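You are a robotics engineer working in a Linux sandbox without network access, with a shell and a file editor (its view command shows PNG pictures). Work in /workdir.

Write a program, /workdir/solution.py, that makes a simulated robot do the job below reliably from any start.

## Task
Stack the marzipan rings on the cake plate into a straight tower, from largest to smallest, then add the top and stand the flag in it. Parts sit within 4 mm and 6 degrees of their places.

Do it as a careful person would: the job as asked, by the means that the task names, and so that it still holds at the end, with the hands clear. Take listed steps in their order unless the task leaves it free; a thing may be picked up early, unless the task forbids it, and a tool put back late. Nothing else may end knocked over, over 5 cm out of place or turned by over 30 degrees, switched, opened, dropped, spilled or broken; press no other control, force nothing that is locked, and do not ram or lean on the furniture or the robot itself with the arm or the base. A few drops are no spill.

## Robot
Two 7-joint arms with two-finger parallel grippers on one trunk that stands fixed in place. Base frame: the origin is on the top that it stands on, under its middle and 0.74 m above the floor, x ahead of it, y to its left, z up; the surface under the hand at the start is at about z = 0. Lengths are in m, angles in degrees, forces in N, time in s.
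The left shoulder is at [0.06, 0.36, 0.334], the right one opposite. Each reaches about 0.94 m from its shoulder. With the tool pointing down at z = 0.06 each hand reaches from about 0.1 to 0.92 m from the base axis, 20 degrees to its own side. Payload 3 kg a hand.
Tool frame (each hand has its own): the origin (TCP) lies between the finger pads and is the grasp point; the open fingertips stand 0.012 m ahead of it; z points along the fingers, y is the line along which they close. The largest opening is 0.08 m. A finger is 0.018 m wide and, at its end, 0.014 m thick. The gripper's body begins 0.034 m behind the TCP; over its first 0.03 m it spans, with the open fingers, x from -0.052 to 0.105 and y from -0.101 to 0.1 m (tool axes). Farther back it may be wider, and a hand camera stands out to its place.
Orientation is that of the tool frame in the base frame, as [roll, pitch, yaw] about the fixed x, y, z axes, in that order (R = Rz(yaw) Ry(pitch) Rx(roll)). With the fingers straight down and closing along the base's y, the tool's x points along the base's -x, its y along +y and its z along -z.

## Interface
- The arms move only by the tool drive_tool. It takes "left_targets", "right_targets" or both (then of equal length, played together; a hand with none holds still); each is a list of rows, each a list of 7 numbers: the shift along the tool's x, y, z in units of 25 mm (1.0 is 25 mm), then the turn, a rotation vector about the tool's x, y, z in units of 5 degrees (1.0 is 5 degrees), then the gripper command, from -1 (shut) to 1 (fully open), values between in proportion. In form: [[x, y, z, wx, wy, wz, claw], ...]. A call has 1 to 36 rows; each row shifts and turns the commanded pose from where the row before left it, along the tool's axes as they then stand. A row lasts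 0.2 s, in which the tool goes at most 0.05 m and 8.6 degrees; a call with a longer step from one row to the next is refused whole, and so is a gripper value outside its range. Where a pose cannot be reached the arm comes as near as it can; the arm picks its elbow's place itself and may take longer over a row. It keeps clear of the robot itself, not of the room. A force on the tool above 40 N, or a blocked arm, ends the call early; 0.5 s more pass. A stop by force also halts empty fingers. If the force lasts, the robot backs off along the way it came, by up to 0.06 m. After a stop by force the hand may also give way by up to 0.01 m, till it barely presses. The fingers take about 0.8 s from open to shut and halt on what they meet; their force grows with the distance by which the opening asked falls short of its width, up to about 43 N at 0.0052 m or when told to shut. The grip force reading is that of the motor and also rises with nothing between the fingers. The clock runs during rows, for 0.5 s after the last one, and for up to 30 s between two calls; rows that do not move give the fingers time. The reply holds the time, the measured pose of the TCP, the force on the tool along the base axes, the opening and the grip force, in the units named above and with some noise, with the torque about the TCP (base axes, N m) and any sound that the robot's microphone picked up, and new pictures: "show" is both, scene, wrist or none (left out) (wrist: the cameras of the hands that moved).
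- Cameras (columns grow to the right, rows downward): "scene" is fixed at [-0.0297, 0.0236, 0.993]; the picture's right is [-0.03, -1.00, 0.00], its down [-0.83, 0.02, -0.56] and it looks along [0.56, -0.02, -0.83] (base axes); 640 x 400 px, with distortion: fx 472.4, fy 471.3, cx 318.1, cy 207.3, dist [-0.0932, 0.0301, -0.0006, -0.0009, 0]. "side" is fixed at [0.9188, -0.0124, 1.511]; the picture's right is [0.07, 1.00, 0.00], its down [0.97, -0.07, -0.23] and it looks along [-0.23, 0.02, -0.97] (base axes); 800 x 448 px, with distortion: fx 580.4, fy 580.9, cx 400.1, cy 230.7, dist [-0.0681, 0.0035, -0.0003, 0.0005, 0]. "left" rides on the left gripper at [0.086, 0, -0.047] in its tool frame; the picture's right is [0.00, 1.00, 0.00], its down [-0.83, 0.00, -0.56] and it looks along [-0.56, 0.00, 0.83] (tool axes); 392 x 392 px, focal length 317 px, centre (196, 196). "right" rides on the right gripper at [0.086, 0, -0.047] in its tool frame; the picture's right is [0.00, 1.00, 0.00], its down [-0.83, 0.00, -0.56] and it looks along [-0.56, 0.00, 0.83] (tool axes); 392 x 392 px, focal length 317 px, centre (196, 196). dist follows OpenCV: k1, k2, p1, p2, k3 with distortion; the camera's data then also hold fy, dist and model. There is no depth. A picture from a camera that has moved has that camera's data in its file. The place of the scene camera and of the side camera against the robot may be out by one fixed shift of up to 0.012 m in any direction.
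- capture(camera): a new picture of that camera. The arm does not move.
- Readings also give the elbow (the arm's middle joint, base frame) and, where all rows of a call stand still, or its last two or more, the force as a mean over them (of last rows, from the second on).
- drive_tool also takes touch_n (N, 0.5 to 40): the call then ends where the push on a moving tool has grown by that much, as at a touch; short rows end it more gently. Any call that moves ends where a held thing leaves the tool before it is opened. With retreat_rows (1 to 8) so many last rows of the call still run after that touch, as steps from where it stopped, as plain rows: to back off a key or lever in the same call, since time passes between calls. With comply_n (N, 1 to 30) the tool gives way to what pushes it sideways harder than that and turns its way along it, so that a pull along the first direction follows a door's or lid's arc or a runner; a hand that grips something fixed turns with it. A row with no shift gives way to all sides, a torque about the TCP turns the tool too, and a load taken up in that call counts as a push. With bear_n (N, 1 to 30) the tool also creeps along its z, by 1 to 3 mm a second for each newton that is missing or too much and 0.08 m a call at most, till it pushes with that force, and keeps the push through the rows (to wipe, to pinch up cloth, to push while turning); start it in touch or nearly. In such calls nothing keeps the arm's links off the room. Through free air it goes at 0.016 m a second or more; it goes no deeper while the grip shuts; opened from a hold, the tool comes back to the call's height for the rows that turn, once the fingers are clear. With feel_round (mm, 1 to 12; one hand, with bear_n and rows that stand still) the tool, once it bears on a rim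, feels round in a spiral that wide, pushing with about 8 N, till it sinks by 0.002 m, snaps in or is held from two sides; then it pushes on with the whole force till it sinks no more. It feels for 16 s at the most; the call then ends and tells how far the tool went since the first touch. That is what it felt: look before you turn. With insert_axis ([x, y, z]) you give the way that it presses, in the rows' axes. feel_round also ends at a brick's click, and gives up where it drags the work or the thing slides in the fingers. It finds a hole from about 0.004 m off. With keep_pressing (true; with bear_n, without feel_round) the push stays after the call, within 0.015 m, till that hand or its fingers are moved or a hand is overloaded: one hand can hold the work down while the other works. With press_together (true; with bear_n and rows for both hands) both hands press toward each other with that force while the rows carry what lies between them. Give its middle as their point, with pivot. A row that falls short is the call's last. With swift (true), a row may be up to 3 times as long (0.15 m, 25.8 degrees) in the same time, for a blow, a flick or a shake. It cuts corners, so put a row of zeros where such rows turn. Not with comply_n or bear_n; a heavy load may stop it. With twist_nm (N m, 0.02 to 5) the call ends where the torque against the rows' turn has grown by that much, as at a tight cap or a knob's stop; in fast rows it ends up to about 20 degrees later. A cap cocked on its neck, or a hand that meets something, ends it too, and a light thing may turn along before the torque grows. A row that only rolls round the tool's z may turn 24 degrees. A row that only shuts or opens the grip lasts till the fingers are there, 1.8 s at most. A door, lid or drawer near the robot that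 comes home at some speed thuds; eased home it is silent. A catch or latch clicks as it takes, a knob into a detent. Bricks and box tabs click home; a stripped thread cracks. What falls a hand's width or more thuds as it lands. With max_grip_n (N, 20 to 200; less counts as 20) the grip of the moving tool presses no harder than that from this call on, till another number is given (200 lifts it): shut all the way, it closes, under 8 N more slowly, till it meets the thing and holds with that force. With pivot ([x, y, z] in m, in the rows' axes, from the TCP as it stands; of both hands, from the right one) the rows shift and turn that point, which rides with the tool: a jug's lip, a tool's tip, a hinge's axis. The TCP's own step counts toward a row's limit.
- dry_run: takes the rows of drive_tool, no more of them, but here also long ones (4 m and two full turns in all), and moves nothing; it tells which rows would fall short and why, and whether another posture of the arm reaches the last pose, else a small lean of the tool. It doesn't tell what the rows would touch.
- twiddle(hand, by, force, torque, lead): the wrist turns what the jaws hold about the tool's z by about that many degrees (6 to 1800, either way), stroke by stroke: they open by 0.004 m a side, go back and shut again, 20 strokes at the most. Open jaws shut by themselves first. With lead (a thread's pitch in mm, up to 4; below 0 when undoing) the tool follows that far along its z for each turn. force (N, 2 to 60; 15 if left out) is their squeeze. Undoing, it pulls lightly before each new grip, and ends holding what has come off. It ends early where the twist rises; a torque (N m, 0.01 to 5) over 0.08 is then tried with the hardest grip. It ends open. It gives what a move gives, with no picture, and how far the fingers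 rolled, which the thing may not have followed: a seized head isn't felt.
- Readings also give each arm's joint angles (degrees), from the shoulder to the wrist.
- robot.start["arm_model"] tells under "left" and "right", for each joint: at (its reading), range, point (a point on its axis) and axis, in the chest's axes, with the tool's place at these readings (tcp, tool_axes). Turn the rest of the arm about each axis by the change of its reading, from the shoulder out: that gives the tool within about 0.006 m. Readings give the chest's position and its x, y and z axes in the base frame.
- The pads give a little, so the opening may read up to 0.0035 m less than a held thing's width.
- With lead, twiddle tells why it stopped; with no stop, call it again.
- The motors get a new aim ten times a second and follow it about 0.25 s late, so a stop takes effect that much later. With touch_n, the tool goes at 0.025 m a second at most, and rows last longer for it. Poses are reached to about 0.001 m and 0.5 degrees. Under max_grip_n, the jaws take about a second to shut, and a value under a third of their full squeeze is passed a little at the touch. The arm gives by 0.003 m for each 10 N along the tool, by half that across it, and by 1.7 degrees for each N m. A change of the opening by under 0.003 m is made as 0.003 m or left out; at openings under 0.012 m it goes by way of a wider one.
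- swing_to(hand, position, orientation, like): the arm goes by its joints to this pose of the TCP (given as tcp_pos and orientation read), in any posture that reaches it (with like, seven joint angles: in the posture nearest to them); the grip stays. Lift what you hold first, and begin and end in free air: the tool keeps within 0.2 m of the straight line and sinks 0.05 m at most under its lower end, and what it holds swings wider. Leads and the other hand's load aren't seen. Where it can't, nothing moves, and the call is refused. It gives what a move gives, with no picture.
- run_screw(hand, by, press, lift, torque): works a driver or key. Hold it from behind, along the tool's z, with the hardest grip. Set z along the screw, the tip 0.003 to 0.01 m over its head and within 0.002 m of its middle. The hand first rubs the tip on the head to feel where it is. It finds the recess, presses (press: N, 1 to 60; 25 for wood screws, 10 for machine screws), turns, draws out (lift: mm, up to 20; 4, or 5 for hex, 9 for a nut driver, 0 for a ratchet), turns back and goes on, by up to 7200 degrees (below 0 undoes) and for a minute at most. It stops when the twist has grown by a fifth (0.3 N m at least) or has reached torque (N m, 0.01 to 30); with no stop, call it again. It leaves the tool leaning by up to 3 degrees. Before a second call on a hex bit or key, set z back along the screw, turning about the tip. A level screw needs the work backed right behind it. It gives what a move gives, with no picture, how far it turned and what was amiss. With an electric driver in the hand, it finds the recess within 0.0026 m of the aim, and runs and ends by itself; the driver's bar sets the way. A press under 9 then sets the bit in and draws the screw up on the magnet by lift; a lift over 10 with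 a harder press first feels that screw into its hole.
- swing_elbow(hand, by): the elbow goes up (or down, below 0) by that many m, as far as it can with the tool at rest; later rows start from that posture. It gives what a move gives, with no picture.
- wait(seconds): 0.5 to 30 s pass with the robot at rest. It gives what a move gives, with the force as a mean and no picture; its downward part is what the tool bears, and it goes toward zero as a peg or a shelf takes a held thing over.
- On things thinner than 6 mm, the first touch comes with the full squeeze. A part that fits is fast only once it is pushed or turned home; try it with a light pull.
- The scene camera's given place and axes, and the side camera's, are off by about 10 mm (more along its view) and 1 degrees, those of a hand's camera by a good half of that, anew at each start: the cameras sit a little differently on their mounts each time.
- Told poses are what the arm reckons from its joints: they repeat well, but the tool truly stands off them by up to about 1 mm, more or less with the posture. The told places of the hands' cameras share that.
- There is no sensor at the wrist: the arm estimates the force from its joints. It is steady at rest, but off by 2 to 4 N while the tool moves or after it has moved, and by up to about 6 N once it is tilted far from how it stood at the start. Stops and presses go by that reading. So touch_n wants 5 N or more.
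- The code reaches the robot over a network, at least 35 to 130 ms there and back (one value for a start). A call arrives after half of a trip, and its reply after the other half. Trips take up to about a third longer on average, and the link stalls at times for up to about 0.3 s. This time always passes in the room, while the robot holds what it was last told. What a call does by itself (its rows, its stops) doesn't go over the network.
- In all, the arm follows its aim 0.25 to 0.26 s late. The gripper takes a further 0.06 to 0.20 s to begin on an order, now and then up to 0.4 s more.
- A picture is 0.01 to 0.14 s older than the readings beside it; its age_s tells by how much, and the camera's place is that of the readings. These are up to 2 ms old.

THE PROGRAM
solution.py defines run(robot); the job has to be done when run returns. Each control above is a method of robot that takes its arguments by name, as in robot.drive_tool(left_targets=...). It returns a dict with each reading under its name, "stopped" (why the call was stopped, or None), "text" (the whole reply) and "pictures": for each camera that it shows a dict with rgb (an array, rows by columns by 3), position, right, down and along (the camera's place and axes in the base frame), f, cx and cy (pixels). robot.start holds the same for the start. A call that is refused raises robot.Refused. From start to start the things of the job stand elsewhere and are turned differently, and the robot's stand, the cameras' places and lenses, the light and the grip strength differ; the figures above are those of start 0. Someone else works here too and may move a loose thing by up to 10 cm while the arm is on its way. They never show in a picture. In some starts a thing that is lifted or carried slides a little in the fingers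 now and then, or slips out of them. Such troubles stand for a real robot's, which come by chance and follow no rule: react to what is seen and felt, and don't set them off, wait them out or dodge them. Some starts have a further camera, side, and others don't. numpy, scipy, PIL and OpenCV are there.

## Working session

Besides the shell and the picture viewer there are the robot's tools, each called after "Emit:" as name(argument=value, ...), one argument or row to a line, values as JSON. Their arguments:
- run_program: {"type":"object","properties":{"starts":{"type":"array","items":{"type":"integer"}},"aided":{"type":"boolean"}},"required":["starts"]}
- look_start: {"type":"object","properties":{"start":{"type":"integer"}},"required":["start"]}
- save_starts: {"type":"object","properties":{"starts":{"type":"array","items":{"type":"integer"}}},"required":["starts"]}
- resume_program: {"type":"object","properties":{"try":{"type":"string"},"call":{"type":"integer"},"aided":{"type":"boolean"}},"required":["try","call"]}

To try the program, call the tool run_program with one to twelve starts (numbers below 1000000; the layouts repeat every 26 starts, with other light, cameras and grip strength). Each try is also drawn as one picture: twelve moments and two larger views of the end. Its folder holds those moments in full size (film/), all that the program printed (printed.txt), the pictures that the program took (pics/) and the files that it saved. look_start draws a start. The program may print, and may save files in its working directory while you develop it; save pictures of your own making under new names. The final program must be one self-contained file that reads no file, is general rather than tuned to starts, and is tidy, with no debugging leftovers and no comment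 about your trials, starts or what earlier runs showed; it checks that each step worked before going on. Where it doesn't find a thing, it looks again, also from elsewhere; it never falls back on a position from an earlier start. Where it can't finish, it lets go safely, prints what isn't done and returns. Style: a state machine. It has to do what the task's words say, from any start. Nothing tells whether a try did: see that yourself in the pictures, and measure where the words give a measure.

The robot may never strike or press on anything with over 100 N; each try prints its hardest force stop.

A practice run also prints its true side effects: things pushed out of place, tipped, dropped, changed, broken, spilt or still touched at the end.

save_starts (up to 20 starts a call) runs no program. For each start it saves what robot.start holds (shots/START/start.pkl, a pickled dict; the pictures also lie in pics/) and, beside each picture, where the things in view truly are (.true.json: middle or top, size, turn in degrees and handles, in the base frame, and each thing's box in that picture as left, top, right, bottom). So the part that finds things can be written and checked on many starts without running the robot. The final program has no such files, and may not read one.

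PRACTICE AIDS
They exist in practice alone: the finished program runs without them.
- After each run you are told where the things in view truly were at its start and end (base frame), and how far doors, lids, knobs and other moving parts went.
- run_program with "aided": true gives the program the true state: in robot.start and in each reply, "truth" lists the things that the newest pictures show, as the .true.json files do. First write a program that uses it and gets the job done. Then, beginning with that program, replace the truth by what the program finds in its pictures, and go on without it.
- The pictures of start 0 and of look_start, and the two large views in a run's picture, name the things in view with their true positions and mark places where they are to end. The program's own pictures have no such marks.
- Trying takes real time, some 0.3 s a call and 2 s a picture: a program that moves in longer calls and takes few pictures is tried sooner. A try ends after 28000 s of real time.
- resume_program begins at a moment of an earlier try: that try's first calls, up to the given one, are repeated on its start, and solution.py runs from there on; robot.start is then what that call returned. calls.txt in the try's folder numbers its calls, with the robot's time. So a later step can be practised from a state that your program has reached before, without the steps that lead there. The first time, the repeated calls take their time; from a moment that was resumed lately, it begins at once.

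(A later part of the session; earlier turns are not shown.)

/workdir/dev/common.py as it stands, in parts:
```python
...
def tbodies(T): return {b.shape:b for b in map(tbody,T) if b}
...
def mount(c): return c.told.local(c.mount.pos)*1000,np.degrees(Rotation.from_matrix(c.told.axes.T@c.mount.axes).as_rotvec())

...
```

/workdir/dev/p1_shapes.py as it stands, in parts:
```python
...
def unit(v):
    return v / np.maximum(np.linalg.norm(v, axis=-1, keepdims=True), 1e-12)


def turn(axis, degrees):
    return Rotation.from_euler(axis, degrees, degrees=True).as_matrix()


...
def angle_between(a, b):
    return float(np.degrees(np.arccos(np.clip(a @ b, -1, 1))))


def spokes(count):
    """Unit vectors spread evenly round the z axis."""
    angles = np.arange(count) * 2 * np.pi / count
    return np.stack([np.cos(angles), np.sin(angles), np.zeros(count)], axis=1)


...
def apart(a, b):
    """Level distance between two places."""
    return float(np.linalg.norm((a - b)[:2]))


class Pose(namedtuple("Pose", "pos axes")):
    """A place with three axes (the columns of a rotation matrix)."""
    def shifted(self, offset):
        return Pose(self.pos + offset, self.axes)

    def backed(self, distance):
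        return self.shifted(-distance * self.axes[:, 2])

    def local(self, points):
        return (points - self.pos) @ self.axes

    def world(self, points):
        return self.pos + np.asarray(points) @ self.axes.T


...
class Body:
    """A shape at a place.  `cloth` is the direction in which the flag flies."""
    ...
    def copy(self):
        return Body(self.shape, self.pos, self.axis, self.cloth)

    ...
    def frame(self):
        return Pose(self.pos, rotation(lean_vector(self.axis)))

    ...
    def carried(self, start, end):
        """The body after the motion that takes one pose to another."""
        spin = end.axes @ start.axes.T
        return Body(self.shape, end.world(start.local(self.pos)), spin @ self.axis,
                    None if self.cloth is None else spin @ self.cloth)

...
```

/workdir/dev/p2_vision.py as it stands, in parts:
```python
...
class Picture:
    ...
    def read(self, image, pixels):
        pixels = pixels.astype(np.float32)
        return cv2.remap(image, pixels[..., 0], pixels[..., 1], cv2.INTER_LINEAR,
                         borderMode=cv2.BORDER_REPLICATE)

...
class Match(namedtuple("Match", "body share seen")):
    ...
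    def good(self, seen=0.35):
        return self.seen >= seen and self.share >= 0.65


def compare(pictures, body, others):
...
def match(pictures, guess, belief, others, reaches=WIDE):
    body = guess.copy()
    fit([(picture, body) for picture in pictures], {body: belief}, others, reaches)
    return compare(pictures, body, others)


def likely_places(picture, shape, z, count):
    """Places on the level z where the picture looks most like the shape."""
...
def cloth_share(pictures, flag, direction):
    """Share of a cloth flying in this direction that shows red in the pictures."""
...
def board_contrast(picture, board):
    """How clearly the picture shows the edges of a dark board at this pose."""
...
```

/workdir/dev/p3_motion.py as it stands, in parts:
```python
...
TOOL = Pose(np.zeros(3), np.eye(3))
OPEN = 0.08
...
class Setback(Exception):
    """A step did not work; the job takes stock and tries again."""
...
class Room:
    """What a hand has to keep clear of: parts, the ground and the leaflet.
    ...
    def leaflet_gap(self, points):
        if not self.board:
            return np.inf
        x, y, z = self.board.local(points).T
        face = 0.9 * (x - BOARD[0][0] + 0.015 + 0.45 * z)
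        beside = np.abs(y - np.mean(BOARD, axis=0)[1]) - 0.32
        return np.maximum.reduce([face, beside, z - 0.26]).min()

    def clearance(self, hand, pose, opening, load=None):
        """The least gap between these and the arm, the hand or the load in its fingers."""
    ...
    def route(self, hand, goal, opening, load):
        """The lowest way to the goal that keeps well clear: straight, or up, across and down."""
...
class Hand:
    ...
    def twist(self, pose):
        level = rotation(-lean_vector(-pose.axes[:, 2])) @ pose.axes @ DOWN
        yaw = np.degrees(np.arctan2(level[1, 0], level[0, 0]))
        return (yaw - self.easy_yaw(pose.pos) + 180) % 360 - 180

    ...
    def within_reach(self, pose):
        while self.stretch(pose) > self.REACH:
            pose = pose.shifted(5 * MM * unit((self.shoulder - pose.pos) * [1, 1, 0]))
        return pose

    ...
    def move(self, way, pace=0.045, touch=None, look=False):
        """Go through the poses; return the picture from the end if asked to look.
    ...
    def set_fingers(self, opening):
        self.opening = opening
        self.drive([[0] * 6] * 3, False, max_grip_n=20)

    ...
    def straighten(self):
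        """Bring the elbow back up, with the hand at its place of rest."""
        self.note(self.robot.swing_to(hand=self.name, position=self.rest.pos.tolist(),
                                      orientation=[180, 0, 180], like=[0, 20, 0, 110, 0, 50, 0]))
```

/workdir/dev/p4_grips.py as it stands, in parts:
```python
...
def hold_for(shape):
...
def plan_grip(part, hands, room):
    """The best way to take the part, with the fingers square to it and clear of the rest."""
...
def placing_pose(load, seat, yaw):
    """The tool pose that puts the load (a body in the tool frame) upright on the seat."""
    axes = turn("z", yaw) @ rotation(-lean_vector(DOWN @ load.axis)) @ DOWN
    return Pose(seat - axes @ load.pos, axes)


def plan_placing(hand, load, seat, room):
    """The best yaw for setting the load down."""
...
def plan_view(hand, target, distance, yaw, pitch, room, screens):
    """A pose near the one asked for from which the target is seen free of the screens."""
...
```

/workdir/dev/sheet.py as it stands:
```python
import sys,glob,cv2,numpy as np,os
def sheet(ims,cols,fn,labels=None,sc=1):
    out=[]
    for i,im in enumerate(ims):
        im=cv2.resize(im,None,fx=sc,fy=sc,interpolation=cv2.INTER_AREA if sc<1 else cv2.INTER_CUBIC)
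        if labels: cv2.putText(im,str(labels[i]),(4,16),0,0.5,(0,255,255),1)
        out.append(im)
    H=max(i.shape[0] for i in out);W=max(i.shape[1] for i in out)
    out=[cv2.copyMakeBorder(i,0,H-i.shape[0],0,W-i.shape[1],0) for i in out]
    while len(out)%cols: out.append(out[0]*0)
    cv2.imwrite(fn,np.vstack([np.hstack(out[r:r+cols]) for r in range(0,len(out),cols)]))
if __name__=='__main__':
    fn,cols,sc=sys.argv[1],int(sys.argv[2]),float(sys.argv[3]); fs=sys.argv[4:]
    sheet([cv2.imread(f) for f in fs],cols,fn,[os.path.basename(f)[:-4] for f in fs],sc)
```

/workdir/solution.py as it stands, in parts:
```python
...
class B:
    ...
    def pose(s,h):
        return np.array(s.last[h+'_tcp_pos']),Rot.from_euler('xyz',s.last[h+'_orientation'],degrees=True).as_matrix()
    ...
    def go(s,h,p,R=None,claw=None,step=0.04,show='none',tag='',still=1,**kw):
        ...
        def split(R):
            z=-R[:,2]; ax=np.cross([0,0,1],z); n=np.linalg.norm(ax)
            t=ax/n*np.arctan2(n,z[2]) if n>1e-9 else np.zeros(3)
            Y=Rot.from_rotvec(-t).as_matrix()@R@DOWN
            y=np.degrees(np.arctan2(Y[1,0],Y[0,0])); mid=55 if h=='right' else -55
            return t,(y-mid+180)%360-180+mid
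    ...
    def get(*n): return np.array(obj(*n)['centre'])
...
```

```bash
cd /workdir; cat > dev/p5_job.py <<'E'
# ----------------------------------------------------------------------- job

ORDER = RINGS + [TOP, FLAG]
FLAG_DEPTH = 24.5 * MM
HOVER = 0.055
WELL_PLACED = 2.2 * MM
MAX_TRIES = 7
MAX_SETBACKS = 25
# Yaw, pitch, distance and aim beside the plate of the views that calibrate a camera.
CALIBRATION_VIEWS = ((-20, 0, 0.32, 0.12), (45, -12, 0.23, 0.0), (90, 15, 0.38, 0.15),
                     (135, 0, 0.3, 0.08))


class Job:
    """The state machine.  Each state does one step and returns the next state."""

    def __init__(self, robot):
        self.robot = robot
        self.hands = [Hand(robot, "left"), Hand(robot, "right")]
        self.hand = self.hands[0]
        self.uncalibrated = list(self.hands)
        self.plate = self.holder = self.board = self.overview = None
        self.plate_found = False
        self.loose = {}
        self.tower = []
        self.grip = self.load = self.last_seen = None
        self.tries = Counter()
        self.faults = []

    def run(self):
        state, setbacks = self.choose, 0
        while state:
            try:
                state = state()
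            except (Setback, self.robot.Refused) as trouble:
                setbacks += 1
                print(f"{self.shape.name}: {trouble}")
                state = self.recover if setbacks < MAX_SETBACKS else self.finish

    # ---- states

    def choose(self):
        if self.uncalibrated or not self.plate_found:
            return self.find_plate
        if len(self.tower) == len(ORDER):
            return self.finish
        self.tries[self.shape] += 1
        if self.tries[self.shape] > MAX_TRIES:
            return self.finish
        return self.inspect if self.shape in self.loose else self.search

    def find_plate(self):
        for picture in self.lookouts(self.uncalibrated[:1] or self.hands):
            if not self.plate_found:
                self.spot_plate(picture)
            if not self.board:
                self.spot_board(picture)
            if self.plate_found and self.board:
                self.overview = picture
                return self.calibrate if self.uncalibrated else self.choose
        self.faults.append("the plate or the board was not found")
        return self.finish

    def calibrate(self):
        """Learn how the camera sits on the hand from views of the plate and the parts."""
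        hand, plate, camera = self.hand, self.plate, self.hand.camera
        pictures = [self.overview]
        for yaw, pitch, distance, aside in CALIBRATION_VIEWS:
            target = plate.middle + [0.03, hand.side * aside, 0]
            pictures.append(self.look(hand, target, distance, -hand.side * yaw, pitch))
        fit([(picture, plate) for picture in pictures], {plate: LEVEL}, (), WIDEST, camera)
        if not all(compare([picture], plate, ()).good(seen=0) for picture in pictures):
            self.plate_found, camera.mount = False, camera.told
            raise Setback("the views of the plate disagree")
        camera.doubt = MM
        self.discover(pictures)
        beliefs = {body: LEVEL if body.tilt < 2 else LOOSE
                   for body in self.bodies() if body.shape is not FLAG}
        fit(list(product(pictures, beliefs)), beliefs, self.screens(), NARROW, camera)
        self.board = Pose(self.holder.pos, self.board.axes)
        if FLAG in self.loose:
            self.stand_flag(pictures)
        self.uncalibrated.remove(hand)
        return self.choose

    def search(self):
        """Look for the part from place after place; then once more, taking nothing as known."""
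        for _ in range(2):
            for picture in self.lookouts(self.hands):
                self.refresh(picture)
                if self.shape in self.loose:
                    return self.inspect
            self.loose = {shape: body for shape, body in self.loose.items() if shape is FLAG}
        self.faults.append(f"the {self.shape.name} was not found")
        return self.finish

    def inspect(self):
        """Measure the part from near by and again from just above the grip."""
        shape = self.shape
        part = self.loose[shape]
        self.last_seen = part.pos
        grip = plan_grip(part, self.hands, self.room(shape))
        hand = grip.hand
        first = self.look(hand, part.middle, 0.17 + max(2 * shape.radius, shape.height) / 2,
                          hand.yaw(grip.pose))
        self.refresh(first)
        if shape not in self.loose:
            raise Setback("it is no longer where it was")
        part = self.loose[shape]
        grip = plan_grip(part, [hand], self.room(shape))
        hand.opening = grip.opening
        second = self.travel(grip.pose.backed(APPROACH), look=True)
        found = self.settle([first, second], part)
        if not (found.good() and compare([second], found.body, self.screens(shape)).good(seen=0)):
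            raise Setback("the two views of it disagree")
        self.loose[shape] = found.body
        start, end = part.frame, found.body.frame
        if np.linalg.norm(end.pos - start.pos) > 5 * MM or angle_between(part.axis, found.body.axis) > 7:
            return self.choose
        self.grip = Pose(end.world(start.local(grip.pose.pos)),
                         end.axes @ start.axes.T @ grip.pose.axes)
        return self.grasp

    def grasp(self):
        hand, hold = self.hand, hold_for(self.shape)
        hand.move([self.grip], touch=8)
        if np.linalg.norm(hand.pose.pos - self.grip.pos) > 3 * MM:
            raise Setback("the fingers met something on the way down")
        hand.set_fingers(hold.width - hold.squeeze)
        if not hand.holding or abs(hand.gap - hold.width) > 4 * MM:
            raise Setback("the fingers did not close on it")
        part = self.loose.pop(self.shape)
        self.load = part.carried(hand.pose, TOOL)
        hand.move([hand.pose.shifted(0.035 * part.axis)], pace=0.02)
        return self.carry

    def carry(self):
        """Bring the part over the tower and see how it and the tower stand."""
        yaw = plan_placing(self.hand, self.load, self.seat(), self.room(self.shape, tower=False))
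        above = self.seat() + UP * (FLAG_DEPTH + 0.03 if self.shape is FLAG else HOVER)
        picture = self.travel(placing_pose(self.load, above, yaw), look=True)
        self.see_load(picture)
        self.see_tower(picture)
        return self.set_down

    def set_down(self):
        self.put(self.seat())
        return self.verify

    def verify(self):
        """Measure the part on the tower; it is taken again if it does not sit well."""
        shape, hand = self.shape, self.hand
        part, pictures = self.loose.pop(shape), []
        yaw = hand.yaw(hand.pose)
        for turned in (0, -np.copysign(80, hand.twist(hand.pose))):
            self.loose[shape] = part
            pictures.append(self.look(hand, part.middle, 0.2 + shape.height / 2, yaw + turned))
            self.see_plate(pictures[-1])
            found = self.settle(pictures, part)
            off = apart(found.body.pos, self.seat())
            sits = (found.good(seen=0.25) and abs(found.body.pos[2] - self.seat()[2]) < 4 * MM
                    and found.body.tilt < (6 if shape is FLAG else 4))
            if sits and off < WELL_PLACED and shape is not FLAG:
                break
        del self.loose[shape]
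        if sits and off < WELL_PLACED + 0.3 * MM * self.tries[shape]:
            print(f"{shape.name}: in place, {off / MM:.1f} mm and {found.body.tilt:.1f} degrees off")
            self.tower.append(found.body)
            self.last_seen = None
        elif found.good(seen=0.25):
            print(f"{shape.name}: {off / MM:.1f} mm and {found.body.tilt:.1f} degrees off")
            self.loose[shape] = found.body
        return self.choose

    def recover(self):
        """Get the hand empty and free again."""
        hand = self.hand
        if self.load and hand.holding:
            self.put_aside()
            return self.choose
        if self.load:
            self.last_seen, self.load = hand.pose.world(self.load.pos), None
        if hand.squeeze > 1:
            hand.set_fingers(min(hand.gap + 0.012, OPEN))
        if hand.pose.pos[2] < 0.3:
            hand.move([hand.within_reach(hand.pose.backed(0.04))], pace=0.02)
        return self.choose

    def finish(self):
        """Let go of anything still held, take the hands away and say what is left undone."""
        for step in (self.put_aside, self.let_go, self.rest_hands):
            try:
                step()
            except (Setback, self.robot.Refused) as trouble:
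                self.faults.append(str(trouble))
        left = [shape.name for shape in ORDER[len(self.tower):]]
        print("Not done: " + ", ".join(left) if left else "The tower is complete.")
        for fault in self.faults:
            print(fault)

    # ---- what is known

    @property
    def shape(self):
        """The part whose turn it is."""
        return ORDER[min(len(self.tower), len(ORDER) - 1)]

    def seat(self):
        """Where that part belongs."""
        if self.shape is FLAG:
            return self.tower[-1].pos + UP * (TOP.height - FLAG_DEPTH)
        return self.plate.pos + UP * (PLATE_FLOOR + len(self.tower) * RINGS[0].height)

    def bodies(self):
        return [body for body in (self.plate, self.holder, *self.tower, *self.loose.values()) if body]

    def screens(self, shape=None):
        """The bodies that hide or blur the outline of this shape."""
        return [body for body in self.bodies() if body.shape not in (shape, PLATE)]

    def room(self, without=None, tower=True):
        return Room([body for body in self.bodies() if body.shape is not without
                     and (tower or body not in (self.plate, *self.tower))], self.board)

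    # ---- seeing

    def spot_plate(self, picture):
        for place in likely_places(picture, PLATE, BOARD_HEIGHT, 3):
            found = match([picture], Body(PLATE, place), Belief((0.03,) * 3, LEVEL.tilt),
                          self.screens())
            if found.good(seen=0.3) and abs(found.body.pos[2] - BOARD_HEIGHT) < 0.03:
                self.move_plate(np.append(found.body.pos[:2], BOARD_HEIGHT))
                self.plate_found = True
                return

    def move_plate(self, place):
        for body in self.tower:
            body.pos = body.pos + (place - self.plate.pos)
        self.plate = Body(PLATE, place)

    def spot_board(self, picture):
        """Find the flag holder as the round thing about which the board's edges fit."""
        boards = []
        for place in likely_places(picture, HOLDER, BOARD_HEIGHT, 12):
            found = match([picture], Body(HOLDER, place), LEVEL, (), NARROW)
            if found.good():
                boards += [Pose(found.body.pos, turn("z", yaw)) for yaw in np.arange(-30, 31)]
        board = max(boards, key=lambda board: board_contrast(picture, board), default=None)
        if board and board_contrast(picture, board) > 25:
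            self.board, self.holder = board, Body(HOLDER, board.pos)
            self.stand_flag([picture])

    def stand_flag(self, pictures):
        flag = Body(FLAG, self.holder.pos)
        flag.cloth = max(np.roll(spokes(24), -6, axis=0) @ self.board.axes.T,
                         key=lambda direction: cloth_share(pictures, flag, direction))
        self.loose[FLAG] = flag

    def settle(self, pictures, guess):
        """Fit a part near a guess; it counts as lying level if that fits about as well."""
        others = self.screens(guess.shape)
        if guess.shape is FLAG:
            return match(pictures, guess, Belief((MM, MM, 3 * MM), (4, 4, 4)), others)
        free = match(pictures, guess, LOOSE, others)
        levels = (0, BOARD_HEIGHT, self.seat()[2])
        height = min(levels, key=lambda z: abs(z - free.body.pos[2]))
        level = match(pictures, Body(guess.shape, np.append(free.body.pos[:2], height)),
                      LEVEL, others, NARROW)
        return level if level.share > free.share - 0.07 else free

    def discover(self, pictures):
        """Find in the first picture the parts whose places are unknown; the others check them."""
        accounted = [body.shape for body in (*self.bodies(), self.load) if body]
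        finds = []
        for shape in (shape for shape in ORDER[:-1] if shape not in accounted):
            for place in likely_places(pictures[0], shape, BOARD_HEIGHT, 3):
                found = match(pictures[:1], Body(shape, place), LOOSE, self.screens())
                if found.share > 0.5 and -0.012 < found.body.lowest < 0.035:
                    found = self.settle(pictures, found.body)
                    if found.good(seen=0.45) and -0.006 < found.body.lowest < 0.032:
                        finds.append(found)
        for found in sorted(finds, key=lambda f: abs(f.body.lowest - 0.006) / 0.1 - f.share):
            body = found.body
            if body.shape not in self.loose and all(
                    apart(body.pos, other.pos) > 0.015 for other in self.screens()):
                self.loose[body.shape] = body

    def refresh(self, picture):
        """Bring all that the picture shows up to date."""
        self.see_plate(picture)
        for shape, body in list(self.loose.items()):
            due = shape is self.shape
            if due or shape is not FLAG and compare([picture], body, self.screens(shape)).seen > 0.5:
                found = self.settle([picture], body)
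                if found.good(seen=0.25) and found.body.lowest > -0.006:
                    self.loose[shape] = found.body
                else:
                    del self.loose[shape]
        self.discover([picture])

    def see_plate(self, picture):
        others = self.screens() + ([self.load.carried(TOOL, picture.tool)] if self.load else [])
        found = match([picture], self.plate, Belief((3 * MM, 3 * MM, 0.1 * MM), LEVEL.tilt), others)
        if found.good(seen=0.2):
            self.move_plate(found.body.pos)
        elif found.seen > 0.2 and found.share < 0.4:
            self.plate_found = False
            raise Setback("the plate is no longer where it was")

    def see_tower(self, picture):
        self.see_plate(picture)
        if self.shape is FLAG:
            found = match([picture], self.tower[-1], LEVEL,
                          [*self.screens(TOP), self.load.carried(TOOL, picture.tool)], NARROW)
            if found.good(seen=0.25):
                self.tower[-1] = found.body

    def see_load(self, picture):
        """See whether the part has slid in the fingers; return whether it has."""
        expected = self.load.carried(TOOL, picture.tool)
        if self.shape is FLAG:
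            belief = Belief((8 * MM, 3 * MM, 2 * MM), (2, 4, 1), picture.tool.axes)
        else:
            belief = Belief((4 * MM, 0.7 * MM, 4 * MM), (3, 8, 1), picture.tool.axes)
        before = compare([picture], expected, ())
        found = match([picture], expected, belief, ())
        if found.share < before.share + 0.15 and self.shape is not FLAG:
            return False
        self.load = found.body.carried(picture.tool, TOOL)
        return True

    # ---- moving

    def travel(self, goal, look=False):
        hand = self.hand
        way = self.room().route(hand, goal, max(hand.gap, hand.opening), self.load)
        return hand.move(way, 0.035 if self.load else 0.045, look=look)

    def use(self, hand):
        """Give the work to this hand, with the other one out of its way."""
        for other in self.hands:
            away = np.linalg.norm(other.pose.pos - other.rest.pos) > 0.02
            if away and other is not hand or other.contorted:
                self.hand = other
                self.travel(other.rest)
                if other.contorted:
                    other.straighten()
        self.hand = hand

    def rest_hands(self):
        self.use(None)

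    def look(self, hand, target, distance, yaw, pitch=0):
        self.use(hand)
        hand.opening = OPEN
        screens = [body for body in self.tower if apart(body.pos, target) > 0.08]
        return self.travel(plan_view(hand, target, distance, yaw, pitch, self.room(), screens), True)

    def lookouts(self, hands):
        """Yield pictures of where the part was last seen, then of all that is within reach."""
        spots = [] if self.last_seen is None else [(*self.last_seen[:2], 0.36, 10)]
        spots += [(0.58, 0.22 * hand.side, 0.53, 34) for hand in hands]
        spots += [(x, y * hand.side, 0.37, 34) for hand in hands
                  for x, y in ((0.72, 0.1), (0.45, 0.1), (0.4, 0.42), (0.72, 0.42))]
        for x, y, distance, pitch in spots:
            hand = max(hands, key=lambda hand: hand.side * y)
            yield self.look(hand, np.array([x, y, BOARD_HEIGHT]), distance, 0, pitch)

    def put(self, seat):
        """Lower the load from above onto the seat, by touch, and let it go."""
        hand, shape = self.hand, self.load.shape
        yaw = np.degrees(np.arctan2(*(hand.pose.axes @ placing_pose(self.load, seat, 0).axes.T)[1::-1, 0]))
        near = seat + UP * (FLAG_DEPTH + 4 * MM if shape is FLAG else 0.01)
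        picture = hand.move([placing_pose(self.load, near, yaw)], pace=0.02, look=True)
        if self.see_load(picture):
            hand.move([placing_pose(self.load, near, yaw)], pace=0.02)
        end = seat + UP * (RIM_LIFT if shape is RINGS[0] else -2 * MM)
        hand.move([placing_pose(self.load, end, yaw)], touch=5)
        if hand.pose.world(self.load.pos)[2] > seat[2] + 9 * MM:
            raise Setback("it met something on the way down")
        self.let_go()
        self.loose[shape].pos = seat

    def let_go(self):
        hand = self.hand
        if self.load:
            self.loose[self.load.shape] = self.load.carried(TOOL, hand.pose)
            self.load = None
            hand.set_fingers(min(hand.gap + 0.013, OPEN))
            hand.move([hand.pose.backed(0.035)], pace=0.025)

    def put_aside(self):
        """Set the load down on the nearest free spot of the board; the flag, in its holder."""
        if not self.load:
            return
        hand, shape = self.hand, self.load.shape
        spots = [self.holder.pos]
        if shape is not FLAG:
            ranges = [np.arange(low + shape.radius, high - shape.radius, 0.02)
                      for low, high in zip(*BOARD)]
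            spots = self.board.world(np.array(list(product(*ranges, [0.0]))))

        def cost(spot):
            gap = min(apart(spot, body.pos) - body.shape.radius - shape.radius
                      for body in self.bodies())
            return apart(spot, hand.rest.pos) + 20 * max(0.045 - gap, 0)

        spot = min(spots, key=cost)
        yaw = plan_placing(hand, self.load, spot, self.room(HOLDER))
        self.travel(placing_pose(self.load, spot + HOVER * UP, yaw))
        self.put(spot)


def run(robot):
    Job(robot).run()
E
cat > dev/tail_dev.py <<'E'


import pickle as _pickle, time as _time, traceback as _tb, sys as _sys


class _Rec:
    def __init__(self, robot):
        self.robot, self.start, self.Refused, self.log, self.job, self.n = robot, robot.start, robot.Refused, [], None, 0
        self.cpu = _time.process_time(); self.truth = {}

    def __getattr__(self, name):
        def call(**kw):
            f = _sys._getframe(1); stack = []
            while f: stack.append(f.f_code.co_name); f = f.f_back
            stack = [s for s in stack[::-1] if hasattr(Job, s) and s not in ('run',)]
            cpu = _time.process_time() - self.cpu
            rep = getattr(self.robot, name)(**kw); self.n += 1
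            job = self.job; h = job.hand.name if job.hand else 'left'
            tag = '/'.join(stack) + ' ' + job.shape.name
            snap = dict(bodies=[(b.shape.name, b.pos.copy(), b.axis.copy()) for b in job.bodies()], load=job.load and (job.load.shape.name, job.load.pos.copy(), job.load.axis.copy()), mounts={x.name: tuple(x.camera.mount) for x in job.hands}, n=self.n)
            self.log.append((tag, {**rep, 'snap': snap}))
            if h + '_tcp_pos' in rep:
                rows = kw.get(h + '_targets', [])
                extra = ''
                for o in rep.get('truth') or []:
                    nm = f"{o['size'][0] * 1000:.0f} mm ring" if o['name'] == 'marzipan ring' else o['name'].split()[-1]
                    c = np.array(o['centre'])
                    if nm == job.shape.name and job.load:
                        ax = Rotation.from_euler('xyz', rep[h + '_orientation'], degrees=True).as_matrix()
                        extra += f" held true {np.round((c - rep[h + '_tcp_pos']) @ ax * 1000, 1)} tilt {o['tilt']} est {np.round(job.load.middle * 1000, 1)}"
                    elif nm in self.truth and nm not in ('leaflet',) and np.linalg.norm(c - self.truth[nm]) > 0.0025:
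                        extra += f" MOVED {nm} {self.truth[nm]}->{c} tilt {o['tilt']}"
                    self.truth[nm] = c
                print(f"   [{self.n}] t={rep['time_s']} cpu={cpu:.1f} {tag} {h[0]} {name if name != 'drive_tool' else len(rows)} p={rep[h + '_tcp_pos']} o={rep[h + '_orientation']} F={rep[h + '_contact_force']} gap={rep[h + '_finger_gap']} {rep[h + '_grasp_force']} q={[round(q) for q in rep[h + '_joint angles']]} {(rep['stopped'] or '')[:110]}{extra}")
            self.cpu = _time.process_time()
            return rep
        return call


def run(robot):
    rec = _Rec(robot)
    rec.job = job = Job(rec)
    try:
        job.run()
    except Exception:
        _tb.print_exc(file=_sys.stdout)
    finally:
        for h in job.hands: print(h.name, 'mount', np.round(h.camera.told.local(h.camera.mount.pos) * 1000, 1))
        _pickle.dump((robot.start, rec.log), open('log.pkl', 'wb'))
E
cat > dev/build.sh <<'E'
#!/bin/bash
cd /workdir
cat dev/p[0-9]_*.py > solution.py
[ "$1" = dev ] && cat dev/tail_dev.py >> solution.py
python3 -c "import ast;ast.parse(open('/workdir/solution.py').read())" && wc -l solution.py
E
chmod +x dev/build.sh; sed -i 's/face = 0.9 \* (x - BOARD\[0\]\[0\] + 0.015 + 0.45 \* z)/face = 0.9 * (x - BOARD[0][0] + 0.02 + 0.45 * z)/; s/beside, z - 0.26\]/beside, z - 0.255]/' dev/p3_motion.py; dev/build.sh dev
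cat > /tmp/a.py <<'E'
exec(open('/workdir/dev/common.py').read())
import json
class R: pass
def truth(s):
    T={}
    for f in glob.glob(f'/workdir/shots/{s}/pics/*.true.json'):
        d=json.load(open(f)); d=d if isinstance(d,list) else d.get('things',d)
        for o in d: T[(o['name'],round(o['size'][0],3))]=o
    return list(T.values())
worst=[]
for s in range(26):
    r=R(); r.start=pickle.load(open(f'/workdir/shots/{s}/start.pkl','rb'))
    J=Job(r); TT=truth(s); T=tbodies(TT); bo=[o for o in TT if 'board' in o['name']][0]
    J.plate=T.pop(PLATE); J.plate.pos[2]=BOARD_HEIGHT; T[FLAG].pos[2]=BOARD_HEIGHT; J.holder=Body(HOLDER,T[FLAG].pos); J.board=Pose(J.holder.pos,turn('z',bo['yaw']-90)); T[FLAG].cloth=J.board.axes[:,1]
    for sh,b in T.items():
        if b.ttilt>3 and sh is not FLAG:
            l=J.board.local(b.pos)[:2]; d=np.concatenate([BOARD[0]-l,l-BOARD[1]]); k=d.argmax(); out=J.board.axes[:,k%2]*(1 if k>1 else -1)
            m=b.middle; b.axis=unit(UP+np.tan(np.radians(b.ttilt))*out); b.pos=m-b.axis*sh.height/2; b.pos[2]-=b.lowest
        elif sh is not FLAG: b.pos[2]=BOARD_HEIGHT if b.pos[2]>.006 else 0
    J.loose=T; line=f'{s}:'; t0=time.time()
    for h in J.hands: h.pose=h.rest
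    for sh in ORDER:
        try:
            b=J.loose[sh]; g=plan_grip(b,J.hands,J.room(sh)); h=g.hand; c=J.room(sh).clearance(*g)
            pitch=np.degrees(np.arcsin((b.frame.axes.T@g.pose.axes)[2,0])); rise=(b.frame.local(g.pose.pos)[2]-hold_for(sh).tips-.012)*1000
            v=plan_view(h,b.middle,.21,h.yaw(g.pose),0,J.room(),J.tower); n1=len(J.room().route(h,v,OPEN,None)); h.pose=v
            n2=len(J.room().route(h,g.pose.backed(APPROACH),g.opening,None))
            load=J.loose.pop(sh).carried(g.pose,TOOL); h.pose=g.pose.shifted(.035*b.axis); h.gap=hold_for(sh).width
            yaw=plan_placing(h,load,J.seat(),J.room(sh,False)); goal=placing_pose(load,J.seat()+UP*HOVER,yaw)
            w=J.room().route(h,goal,h.gap,load); h.pose=h.rest
            line+=f' | {h.name[0]}{h.twist(g.pose):.0f} c{c*1000:.0f}'+(f' p{pitch:.0f}' if abs(pitch)>1 else '')+(f' r{rise:.0f}' if rise>.5 else '')+(f' T{b.tilt:.0f}' if b.tilt>3 else '')+f' {n1}{n2}{len(w)}'
        except Setback as e: line+=f' | FAIL {sh.name} {e} {b.pos}'; J.loose.pop(sh,None)
        J.tower.append(Body(sh,J.seat()))
    print(line,f'{time.time()-t0:.1f}s')
E
python3 /tmp/a.py
```

```text
1307 solution.py
0: | r-11 c30 T8 113 | l-8 c20 122 | r2 c37 T9 111 | l30 c14 p28 r3 T9 113 | r-6 c14 p15 r2 112 | l-6 c30 T11 112 | r-5 c17 112 | l2 c39 112 | r-3 c23 112 | l-56 c13 112 | r4 c28 112 | l-16 c24 113 4.1s
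1: | r2 c29 T8 113 | l-10 c17 122 | r1 c45 112 | l108 c3 p28 r3 T8 113 | r39 c14 112 | l1 c25 112 | r2 c40 112 | l-3 c45 112 | r-3 c32 112 | l5 c3 p-12 r2 112 | r83 c15 p28 r3 T25 112 | l-18 c24 113 3.9s
2: | r0 c20 p28 r3 113 | l-7 c20 122 | r-2 c45 112 | l-3 c24 T10 112 | r-14 c19 p15 r2 112 | l2 c28 112 | r1 c34 112 | l1 c45 112 | r-5 c31 112 | l-26 c17 112 | l25 c1 112 | l-16 c25 113 4.2s
3: | r3 c47 112 | l-31 c16 123 | r-2 c45 112 | l-1 c12 p28 r3 113 | r27 c14 122 | l-2 c45 112 | r4 c29 112 | l4 c28 112 | r-5 c45 112 | l31 c6 112 | FAIL top there is no room to take it [0.64 0.07 0.01] | l-23 c24 113 3.9s
4: | r-1 c47 113 | l-14 c20 122 | r3 c36 T10 111 | l30 c9 p15 r2 T11 133 | r-0 c13 p15 r2 112 | l-3 c45 112 | r-1 c20 112 | l-3 c45 112 | r-29 c33 p-12 r2 T20 112 | r16 c3 p-12 r2 112 | r7 c39 112 | l-20 c24 113 4.0s
5: | r3 c20 p28 r3 113 | l-18 c17 113 | r1 c28 112 | r-81 c11 p15 r2 T9 213 | r-2 c15 p15 r2 112 | l2 c31 112 | r-0 c18 112 | l1 c26 112 | r-1 c25 112 | l30 c20 T19 112 | r38 c16 112 | r13 c24 113 4.4s
6: | r9 c15 p15 r2 113 | l-8 c18 122 | r0 c28 112 | l23 c16 p15 r2 113 | r11 c16 p15 r2 112 | l-2 c27 T13 112 | r-1 c20 112 | l-1 c32 112 | r2 c45 112 | FAIL 55 mm ring there is no room to take it [0.63 0.11 0.01] | FAIL top there is no room to take it [ 0.63 -0.04  0.01] | r12 c24 113 3.8s
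7: | r4 c30 112 | l-14 c15 122 | r-2 c37 T9 111 | l53 c11 p15 r2 112 | r31 c10 122 | l6 c31 T12 112 | r-3 c18 112 | l3 c35 112 | r5 c18 112 | FAIL 55 mm ring there is no room to take it [0.62 0.17 0.01] | r-2 c45 112 | l-20 c24 113 3.8s
8: | r-26 c13 p15 r2 T7 123 | l-0 c21 113 | r2 c39 112 | l6 c16 122 | r9 c16 p15 r2 112 | l-1 c32 112 | r1 c44 112 | l1 c28 112 | r-4 c18 112 | l22 c17 112 | r3 c27 112 | l-17 c35 113 3.9s
9: | r-5 c18 p28 r3 113 | l-9 c19 122 | r1 c32 112 | l4 c18 p28 r3 113 | r6 c20 p15 r2 112 | l-2 c28 112 | r1 c36 112 | l-1 c28 112 | r-7 c31 112 | l-2 c25 112 | r17 c16 112 | l-17 c24 113 4.0s
10: | r-44 c5 p28 r3 T8 113 | l-1 c28 112 | r4 c28 112 | l21 c16 p15 r2 123 | r2 c15 p15 r2 112 | l0 c45 112 | r3 c21 112 | l4 c36 112 | r0 c45 112 | FAIL 55 mm ring there is no room to take it [0.62 0.07 0.01] | l-106 c3 p15 r2 T19 112 | r14 c24 113 3.8s
11: | r6 c30 T8 113 | l-4 c26 p15 r2 113 | r1 c45 112 | l-26 c10 T9 122 | r-25 c24 112 | l3 c45 112 | r4 c31 112 | l5 c18 112 | r-34 c22 T18 112 | l-123 c9 p15 r3 T22 112 | l4 c42 112 | l-22 c22 113 3.8s
12: | r-11 c19 123 | l-16 c22 p15 r2 113 | r-1 c33 112 | l20 c11 122 | r1 c21 112 | l-2 c30 p-12 r2 T12 111 | r18 c34 112 | l-4 c39 112 | r-4 c23 112 | l-39 c17 T15 112 | FAIL top there is no room to take it [ 0.81 -0.03  0.01] | l-23 c28 p-12 r2 112 3.1s
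13: | r29 c14 122 | l-25 c16 123 | r2 c45 112 | l67 c18 p28 r3 113 | r9 c16 p15 r2 122 | l-3 c41 112 | r1 c21 112 | l-4 c45 112 | r1 c45 112 | l-30 c21 112 | FAIL top there is no room to take it [0.68 0.   0.01] | l-19 c24 113 4.0s
14: | r11 c8 p15 r2 123 | l-4 c25 112 | r3 c28 112 | l1 c21 p15 r2 T10 123 | r-10 c15 p15 r2 112 | l-1 c45 112 | r3 c19 112 | l2 c29 112 | r-6 c45 112 | l-2 c39 112 | l-85 c24 p15 r2 T19 112 | r16 c22 113 3.7s
15: | r-3 c22 123 | l-32 c11 123 | r4 c45 112 | l-3 c18 p28 r3 113 | r4 c16 112 | l-2 c30 112 | r1 c42 112 | l5 c23 112 | r5 c25 112 | l22 c29 p-12 r2 T22 112 | r-1 c12 112 | l-24 c25 113 4.1s
16: | r3 c35 112 | l-7 c16 122 | r-2 c37 T9 111 | l-24 c20 T11 122 | r1 c15 p15 r2 112 | l4 c31 T12 112 | r-5 c20 112 | l5 c28 112 | r-5 c29 112 | FAIL 55 mm ring there is no room to take it [0.62 0.19 0.01] | r-42 c25 p-12 r2 T23 112 | l-21 c24 113 3.6s
17: | r-7 c5 123 | l-38 c14 123 | r1 c44 112 | l2 c21 122 | r26 c11 122 | l-3 c39 112 | r2 c35 112 | l1 c28 112 | r-5 c30 112 | l-5 c23 112 | l22 c6 p-12 r2 112 | l-18 c26 113 4.0s
18: | r6 c11 p15 r2 113 | l-8 c19 122 | r6 c36 T10 112 | l2 c34 112 | r-5 c22 p15 r2 112 | l-4 c29 T12 112 | r3 c45 112 | l-2 c38 112 | r-1 c45 112 | l-86 c9 p15 r2 T21 112 | r14 c2 p-12 r2 112 | l-16 c23 113 4.1s
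19: | r-22 c5 p28 r3 T9 113 | l-25 c17 123 | r1 c45 112 | l58 c18 p28 r3 113 | r19 c10 122 | l0 c30 112 | r-1 c16 112 | l-3 c28 112 | r3 c45 112 | l-1 c45 112 | r4 c30 112 | l-18 c26 113 4.0s
20: | r-5 c6 123 | l-55 c14 123 | r3 c45 112 | l12 c6 p28 r3 123 | r28 c8 122 | l1 c33 112 | r-2 c17 112 | l-3 c26 112 | r7 c36 112 | l35 c25 T19 112 | l-122 c20 p15 r2 T20 112 | l-22 c25 113 4.1s
21: | r-51 c13 p15 r2 113 | l-10 c15 122 | r-3 c30 112 | FAIL 115 mm ring there is no clear way [0.35 0.36 0.01] | r7 c17 p15 r2 312 | l-2 c20 112 | r1 c23 112 | l-4 c45 112 | r-0 c29 112 | r5 c22 112 | r15 c9 p-12 r2 112 | l-18 c25 113 4.2s
22: | r32 c18 122 | l-3 c22 112 | r-1 c45 111 | l-5 c45 112 | r1 c15 p15 r2 112 | l-0 c45 112 | r3 c28 112 | l3 c36 112 | r-29 c17 T20 112 | FAIL 55 mm ring there is no room to take it [0.63 0.07 0.01] | r-37 c11 p-12 r2 T24 112 | r15 c26 113 3.9s
23: | r2 c21 113 | l-20 c20 122 | r-2 c45 112 | l-18 c20 T11 112 | r16 c13 122 | l-1 c28 112 | r-3 c35 112 | l6 c28 112 | r7 c40 112 | l-2 c37 112 | FAIL top there is no room to take it [0.63 0.03 0.01] | l-19 c25 113 3.9s
24: | r-2 c38 112 | l-11 c17 122 | r-0 c28 112 | FAIL 115 mm ring there is no room to take it [0.33 0.39 0.01] | r6 c28 112 | l-7 c27 T13 112 | r-0 c45 112 | l-1 c19 112 | r6 c21 112 | l-16 c25 112 | FAIL top there is no room to take it [0.62 0.   0.01] | l-18 c24 113 3.8s
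25: | r2 c20 p28 r3 113 | l-3 c23 112 | r3 c41 112 | l-3 c30 112 | r16 c17 122 | l-2 c45 112 | r-5 c29 112 | l2 c21 112 | r-3 c31 112 | l-39 c18 112 | l27 c13 112 | r13 c24 113 4.0s
```

```bash
cd /workdir; ls; ls dev; cat dev/build.sh; cat dev/p1_shapes.py
```

```text
dev
pics
runs
shots
solution.py
start0
v
build.sh
common.py
explore_005.py
explore_lib.py
p1_shapes.py
p2_vision.py
p3_motion.py
p4_grips.py
p5_job.py
profilefit.py
shapefit.py
sheet.py
tail_dev.py
#!/bin/bash
cd /workdir
cat dev/p[0-9]_*.py > solution.py
[ "$1" = dev ] && cat dev/tail_dev.py >> solution.py
python3 -c "import ast;ast.parse(open('/workdir/solution.py').read())" && wc -l solution.py
"""Stack the marzipan rings on the cake plate, add the top and stand the flag in it.

Every part is round about an axis, so each is found by fitting its outline to the
pictures of the hand cameras.  The same fit calibrates those cameras, tells how a part
lies in the fingers and checks it once it is set down.  Lengths are in metres and
angles in degrees; a part's place is the middle of its underside.
"""
from collections import Counter, namedtuple
from itertools import product

import cv2
import numpy as np
from scipy.spatial.transform import Rotation

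MM = 0.001
UP = np.array([0.0, 0.0, 1.0])


# ------------------------------------------------------------------ geometry

def unit(v):
    return v / np.maximum(np.linalg.norm(v, axis=-1, keepdims=True), 1e-12)


def turn(axis, degrees):
    return Rotation.from_euler(axis, degrees, degrees=True).as_matrix()


def rotation(vector):
    return Rotation.from_rotvec(vector).as_matrix()


def lean_vector(axis):
    """Rotation vector of the shortest turn from straight up to the axis."""
    hinge = np.array([-axis[1], axis[0], 0.0])
    return unit(hinge) * np.arctan2(np.linalg.norm(hinge), axis[2])


def angle_between(a, b):
    return float(np.degrees(np.arccos(np.clip(a @ b, -1, 1))))


def spokes(count):
    """Unit vectors spread evenly round the z axis."""
    angles = np.arange(count) * 2 * np.pi / count
    return np.stack([np.cos(angles), np.sin(angles), np.zeros(count)], axis=1)


def box_distance(points, low, high):
    """Distance of points from a box, below zero inside it."""
    beyond = np.maximum(np.subtract(low, points), np.subtract(points, high))
    return np.linalg.norm(np.maximum(beyond, 0), axis=-1) + np.minimum(beyond.max(axis=-1), 0)


def box_corners(low, high):
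    return np.array(list(product(*zip(low, high))))


def apart(a, b):
    """Level distance between two places."""
    return float(np.linalg.norm((a - b)[:2]))


class Pose(namedtuple("Pose", "pos axes")):
    """A place with three axes (the columns of a rotation matrix)."""

    def shifted(self, offset):
        return Pose(self.pos + offset, self.axes)

    def backed(self, distance):
        return self.shifted(-distance * self.axes[:, 2])

    def local(self, points):
        return (points - self.pos) @ self.axes

    def world(self, points):
        return self.pos + np.asarray(points) @ self.axes.T


# -------------------------------------------------------------------- shapes

# An outline is where the line of sight grazes a profile of (radius, height) corners,
# from outside (side 1) or inside (side -1).  The channel falls across it in the
# direction of `fall`.  With `facing`, only stretches that face the camera count.
Outline = namedtuple("Outline", "profile side channel fall facing", defaults=(1, None))
# A probe tells a shape roughly from above: the channel is high on one circle at this
# height and low on the others.
Probe = namedtuple("Probe", "channel height high lows")


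def profile(*corners):
    return np.array(corners, dtype=float) * MM


class Shape:
    def __init__(self, name, outer, outlines, probe, inner=None):
        self.name, self.outlines, self.probe = name, outlines, probe
        self.radius, self.height = outer.max(axis=0)
        self.levels = np.linspace(0, self.height, int(self.height / (4 * MM)) + 2)
        self.outer = np.interp(self.levels, outer[:, 1], outer[:, 0])
        self.inner = (np.zeros_like(self.levels) if inner is None
                      else np.interp(self.levels, inner[:, 1], inner[:, 0]))
        self.surface = np.concatenate([
            spokes(int(radius / MM) + 4) * radius + UP * z
            for radii in (self.outer, self.inner) for radius, z in zip(radii, self.levels)
            if radius > 0])


WALL = 18 * MM
RING_OUTSIDE = profile((6.3, 0), (8.9, 1.1), (8.8, 11.6), (6.5, 15.7), (2, 17))
RING_INSIDE = profile((-5, 0), (-7.6, 1.1), (-8.4, 5.8), (-8.1, 11.6), (-5.9, 15.7), (-2, 17))


def ring_shape(diameter):
    middle = (diameter - WALL) / 2
    outer, inner = RING_OUTSIDE + [middle, 0], RING_INSIDE + [middle, 0]
    return Shape(f"{diameter / MM:.0f} mm ring", outer,
                 [Outline(outer, 1, "crust"), Outline(inner, -1, "crust", -1)],
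                 Probe("crust", 8 * MM, middle, (middle + 17 * MM, max(middle - 15 * MM, 0))),
                 inner)


RINGS = [ring_shape(diameter * MM) for diameter in range(145, 50, -10)]

TOP_BODY = profile((19.4, 0), (20.9, 2), (20.8, 16), (16.9, 22), (11, 25.3), (4.5, 27.5))
TOP = Shape("top", TOP_BODY,
            [Outline(TOP_BODY, 1, "warmth"),
             Outline(profile((17, 22.1)), 1, "warmth", -1, (0.8, 0.6)),
             Outline(profile((4.5, 27.5)), 1, "warmth", 1, (0.2, 1.0))],
            Probe("warmth", 13 * MM, 14 * MM, (30 * MM,)))

PLATE_FLOOR = 11 * MM
PLATE = Shape("plate", profile((88, 0), (92, 14), (92, 18)),
              [Outline(profile((85.4, 17.5)), 1, "red")],
              Probe("red", 16 * MM, 80 * MM, (92 * MM,)),
              profile((1, 0), (1, 10), (79, 12), (86, 18)))

HOLDER_BODY = profile((13.8, 0), (13.8, 15))
HOLDER = Shape("flag holder", HOLDER_BODY, [Outline(HOLDER_BODY, 1, "red")],
               Probe("warmth", 10 * MM, 8 * MM, (25 * MM,)))

POLE_RADIUS = 2.25 * MM
KNOB = profile((6.15, 96), (6.15, 106))
FLAG = Shape("flag", profile((2.25, 0), (2.25, 95), (6.15, 96), (6.15, 106)),
             [Outline(KNOB, 1, "colour"),
              Outline(profile((1.2, 0)), 1, "red", 1, (1.0, -0.3))], None)
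CLOTH = np.array([(out, z) for out in range(6, 47, 4) for z in range(57, 90, 4)]) * MM


class Body:
    """A shape at a place.  `cloth` is the direction in which the flag flies."""

    def __init__(self, shape, pos, axis=UP, cloth=None):
        self.shape, self.cloth = shape, cloth
        self.pos, self.axis = np.array(pos, dtype=float), unit(np.array(axis, dtype=float))

    def copy(self):
        return Body(self.shape, self.pos, self.axis, self.cloth)

    @property
    def frame(self):
        return Pose(self.pos, rotation(lean_vector(self.axis)))

    @property
    def middle(self):
        return self.pos + self.axis * self.shape.height / 2

    @property
    def tilt(self):
        return angle_between(self.axis, UP)

    def carried(self, start, end):
        """The body after the motion that takes one pose to another."""
        spin = end.axes @ start.axes.T
        return Body(self.shape, end.world(start.local(self.pos)), spin @ self.axis,
                    None if self.cloth is None else spin @ self.cloth)

    @property
    def lowest(self):
        return self.pos[2] - self.shape.radius * np.sin(np.radians(self.tilt))

    def cloth_points(self, direction):
        out = unit(direction - (direction @ self.axis) * self.axis)
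        return self.pos + CLOTH[:, :1] * out + CLOTH[:, 1:] * self.axis

    def points(self):
        points = self.frame.world(self.shape.surface)
        if self.cloth is None:
            return points
        return np.concatenate([points, self.cloth_points(self.cloth)])

    def covers(self, eye, points, margin):
        """Which lines of sight through the points meet the body, before or behind them."""
        frame, shape = self.frame, self.shape
        eye, rays = frame.local(eye), (points - eye) @ frame.axes
        rise = np.where(np.abs(rays[:, 2:]) > 1e-9, rays[:, 2:], 1e-9)
        reach = (shape.levels - eye[2]) / rise
        radii = np.hypot(eye[0] + reach * rays[:, :1], eye[1] + reach * rays[:, 1:2])
        return (((radii < shape.outer + margin) & (reach > 0)).any(axis=1)
                & (radii > shape.inner - margin).any(axis=1))

    def outlines(self, eye):
        """Yield each outline seen from the eye with its points and their normals."""
        frame = self.frame
        local_eye = frame.local(eye)
        for outline in self.shape.outlines:
            corners = outline.profile
            out = spokes(int(np.clip(corners[:, 0].max() / MM * 2.5, 28, 140)))
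            sight = np.arctan2(corners[:, 0] - (out @ local_eye)[:, None],
                               local_eye[2] - corners[:, 1])
            grazed = np.argmax(outline.side * sight, axis=1)
            sight = sight[np.arange(len(out)), grazed, None]
            points = out * corners[grazed, :1] + UP * corners[grazed, 1:]
            normals = outline.fall * (out * np.cos(sight) + UP * np.sin(sight))
            keep = np.ones(len(out), dtype=bool)
            if outline.facing:
                surface = out * outline.facing[0] + UP * outline.facing[1]
                keep = (unit(local_eye - points) * surface).sum(axis=1) > 0.05
            if outline.side < 0:
                beside = points + 0.8 * MM * normals
                keep = ~self.covers(eye, frame.world(beside), 0)
            yield outline, frame.world(points[keep]), normals[keep] @ frame.axes.T
        if self.shape is FLAG:
            spine = self.pos + np.arange(6, 56, 2)[:, None] * MM * self.axis
            across = unit(np.cross(self.axis, self.pos - eye))
            normals = np.repeat([across, -across], len(spine), axis=0)
            yield (Outline(None, 1, "red"), np.tile(spine, (2, 1)) + POLE_RADIUS * normals,
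                   normals)


def finger_boxes(gap):
    """Tip and root of the finger on the tool's +y side, as boxes in the tool frame."""
    return (([-9 * MM, gap / 2, -0.06], [9 * MM, gap / 2 + 14 * MM, 12 * MM]),
            ([-11 * MM, gap / 2 + 4 * MM, -0.06], [11 * MM, gap / 2 + 28 * MM, -12 * MM]))
```

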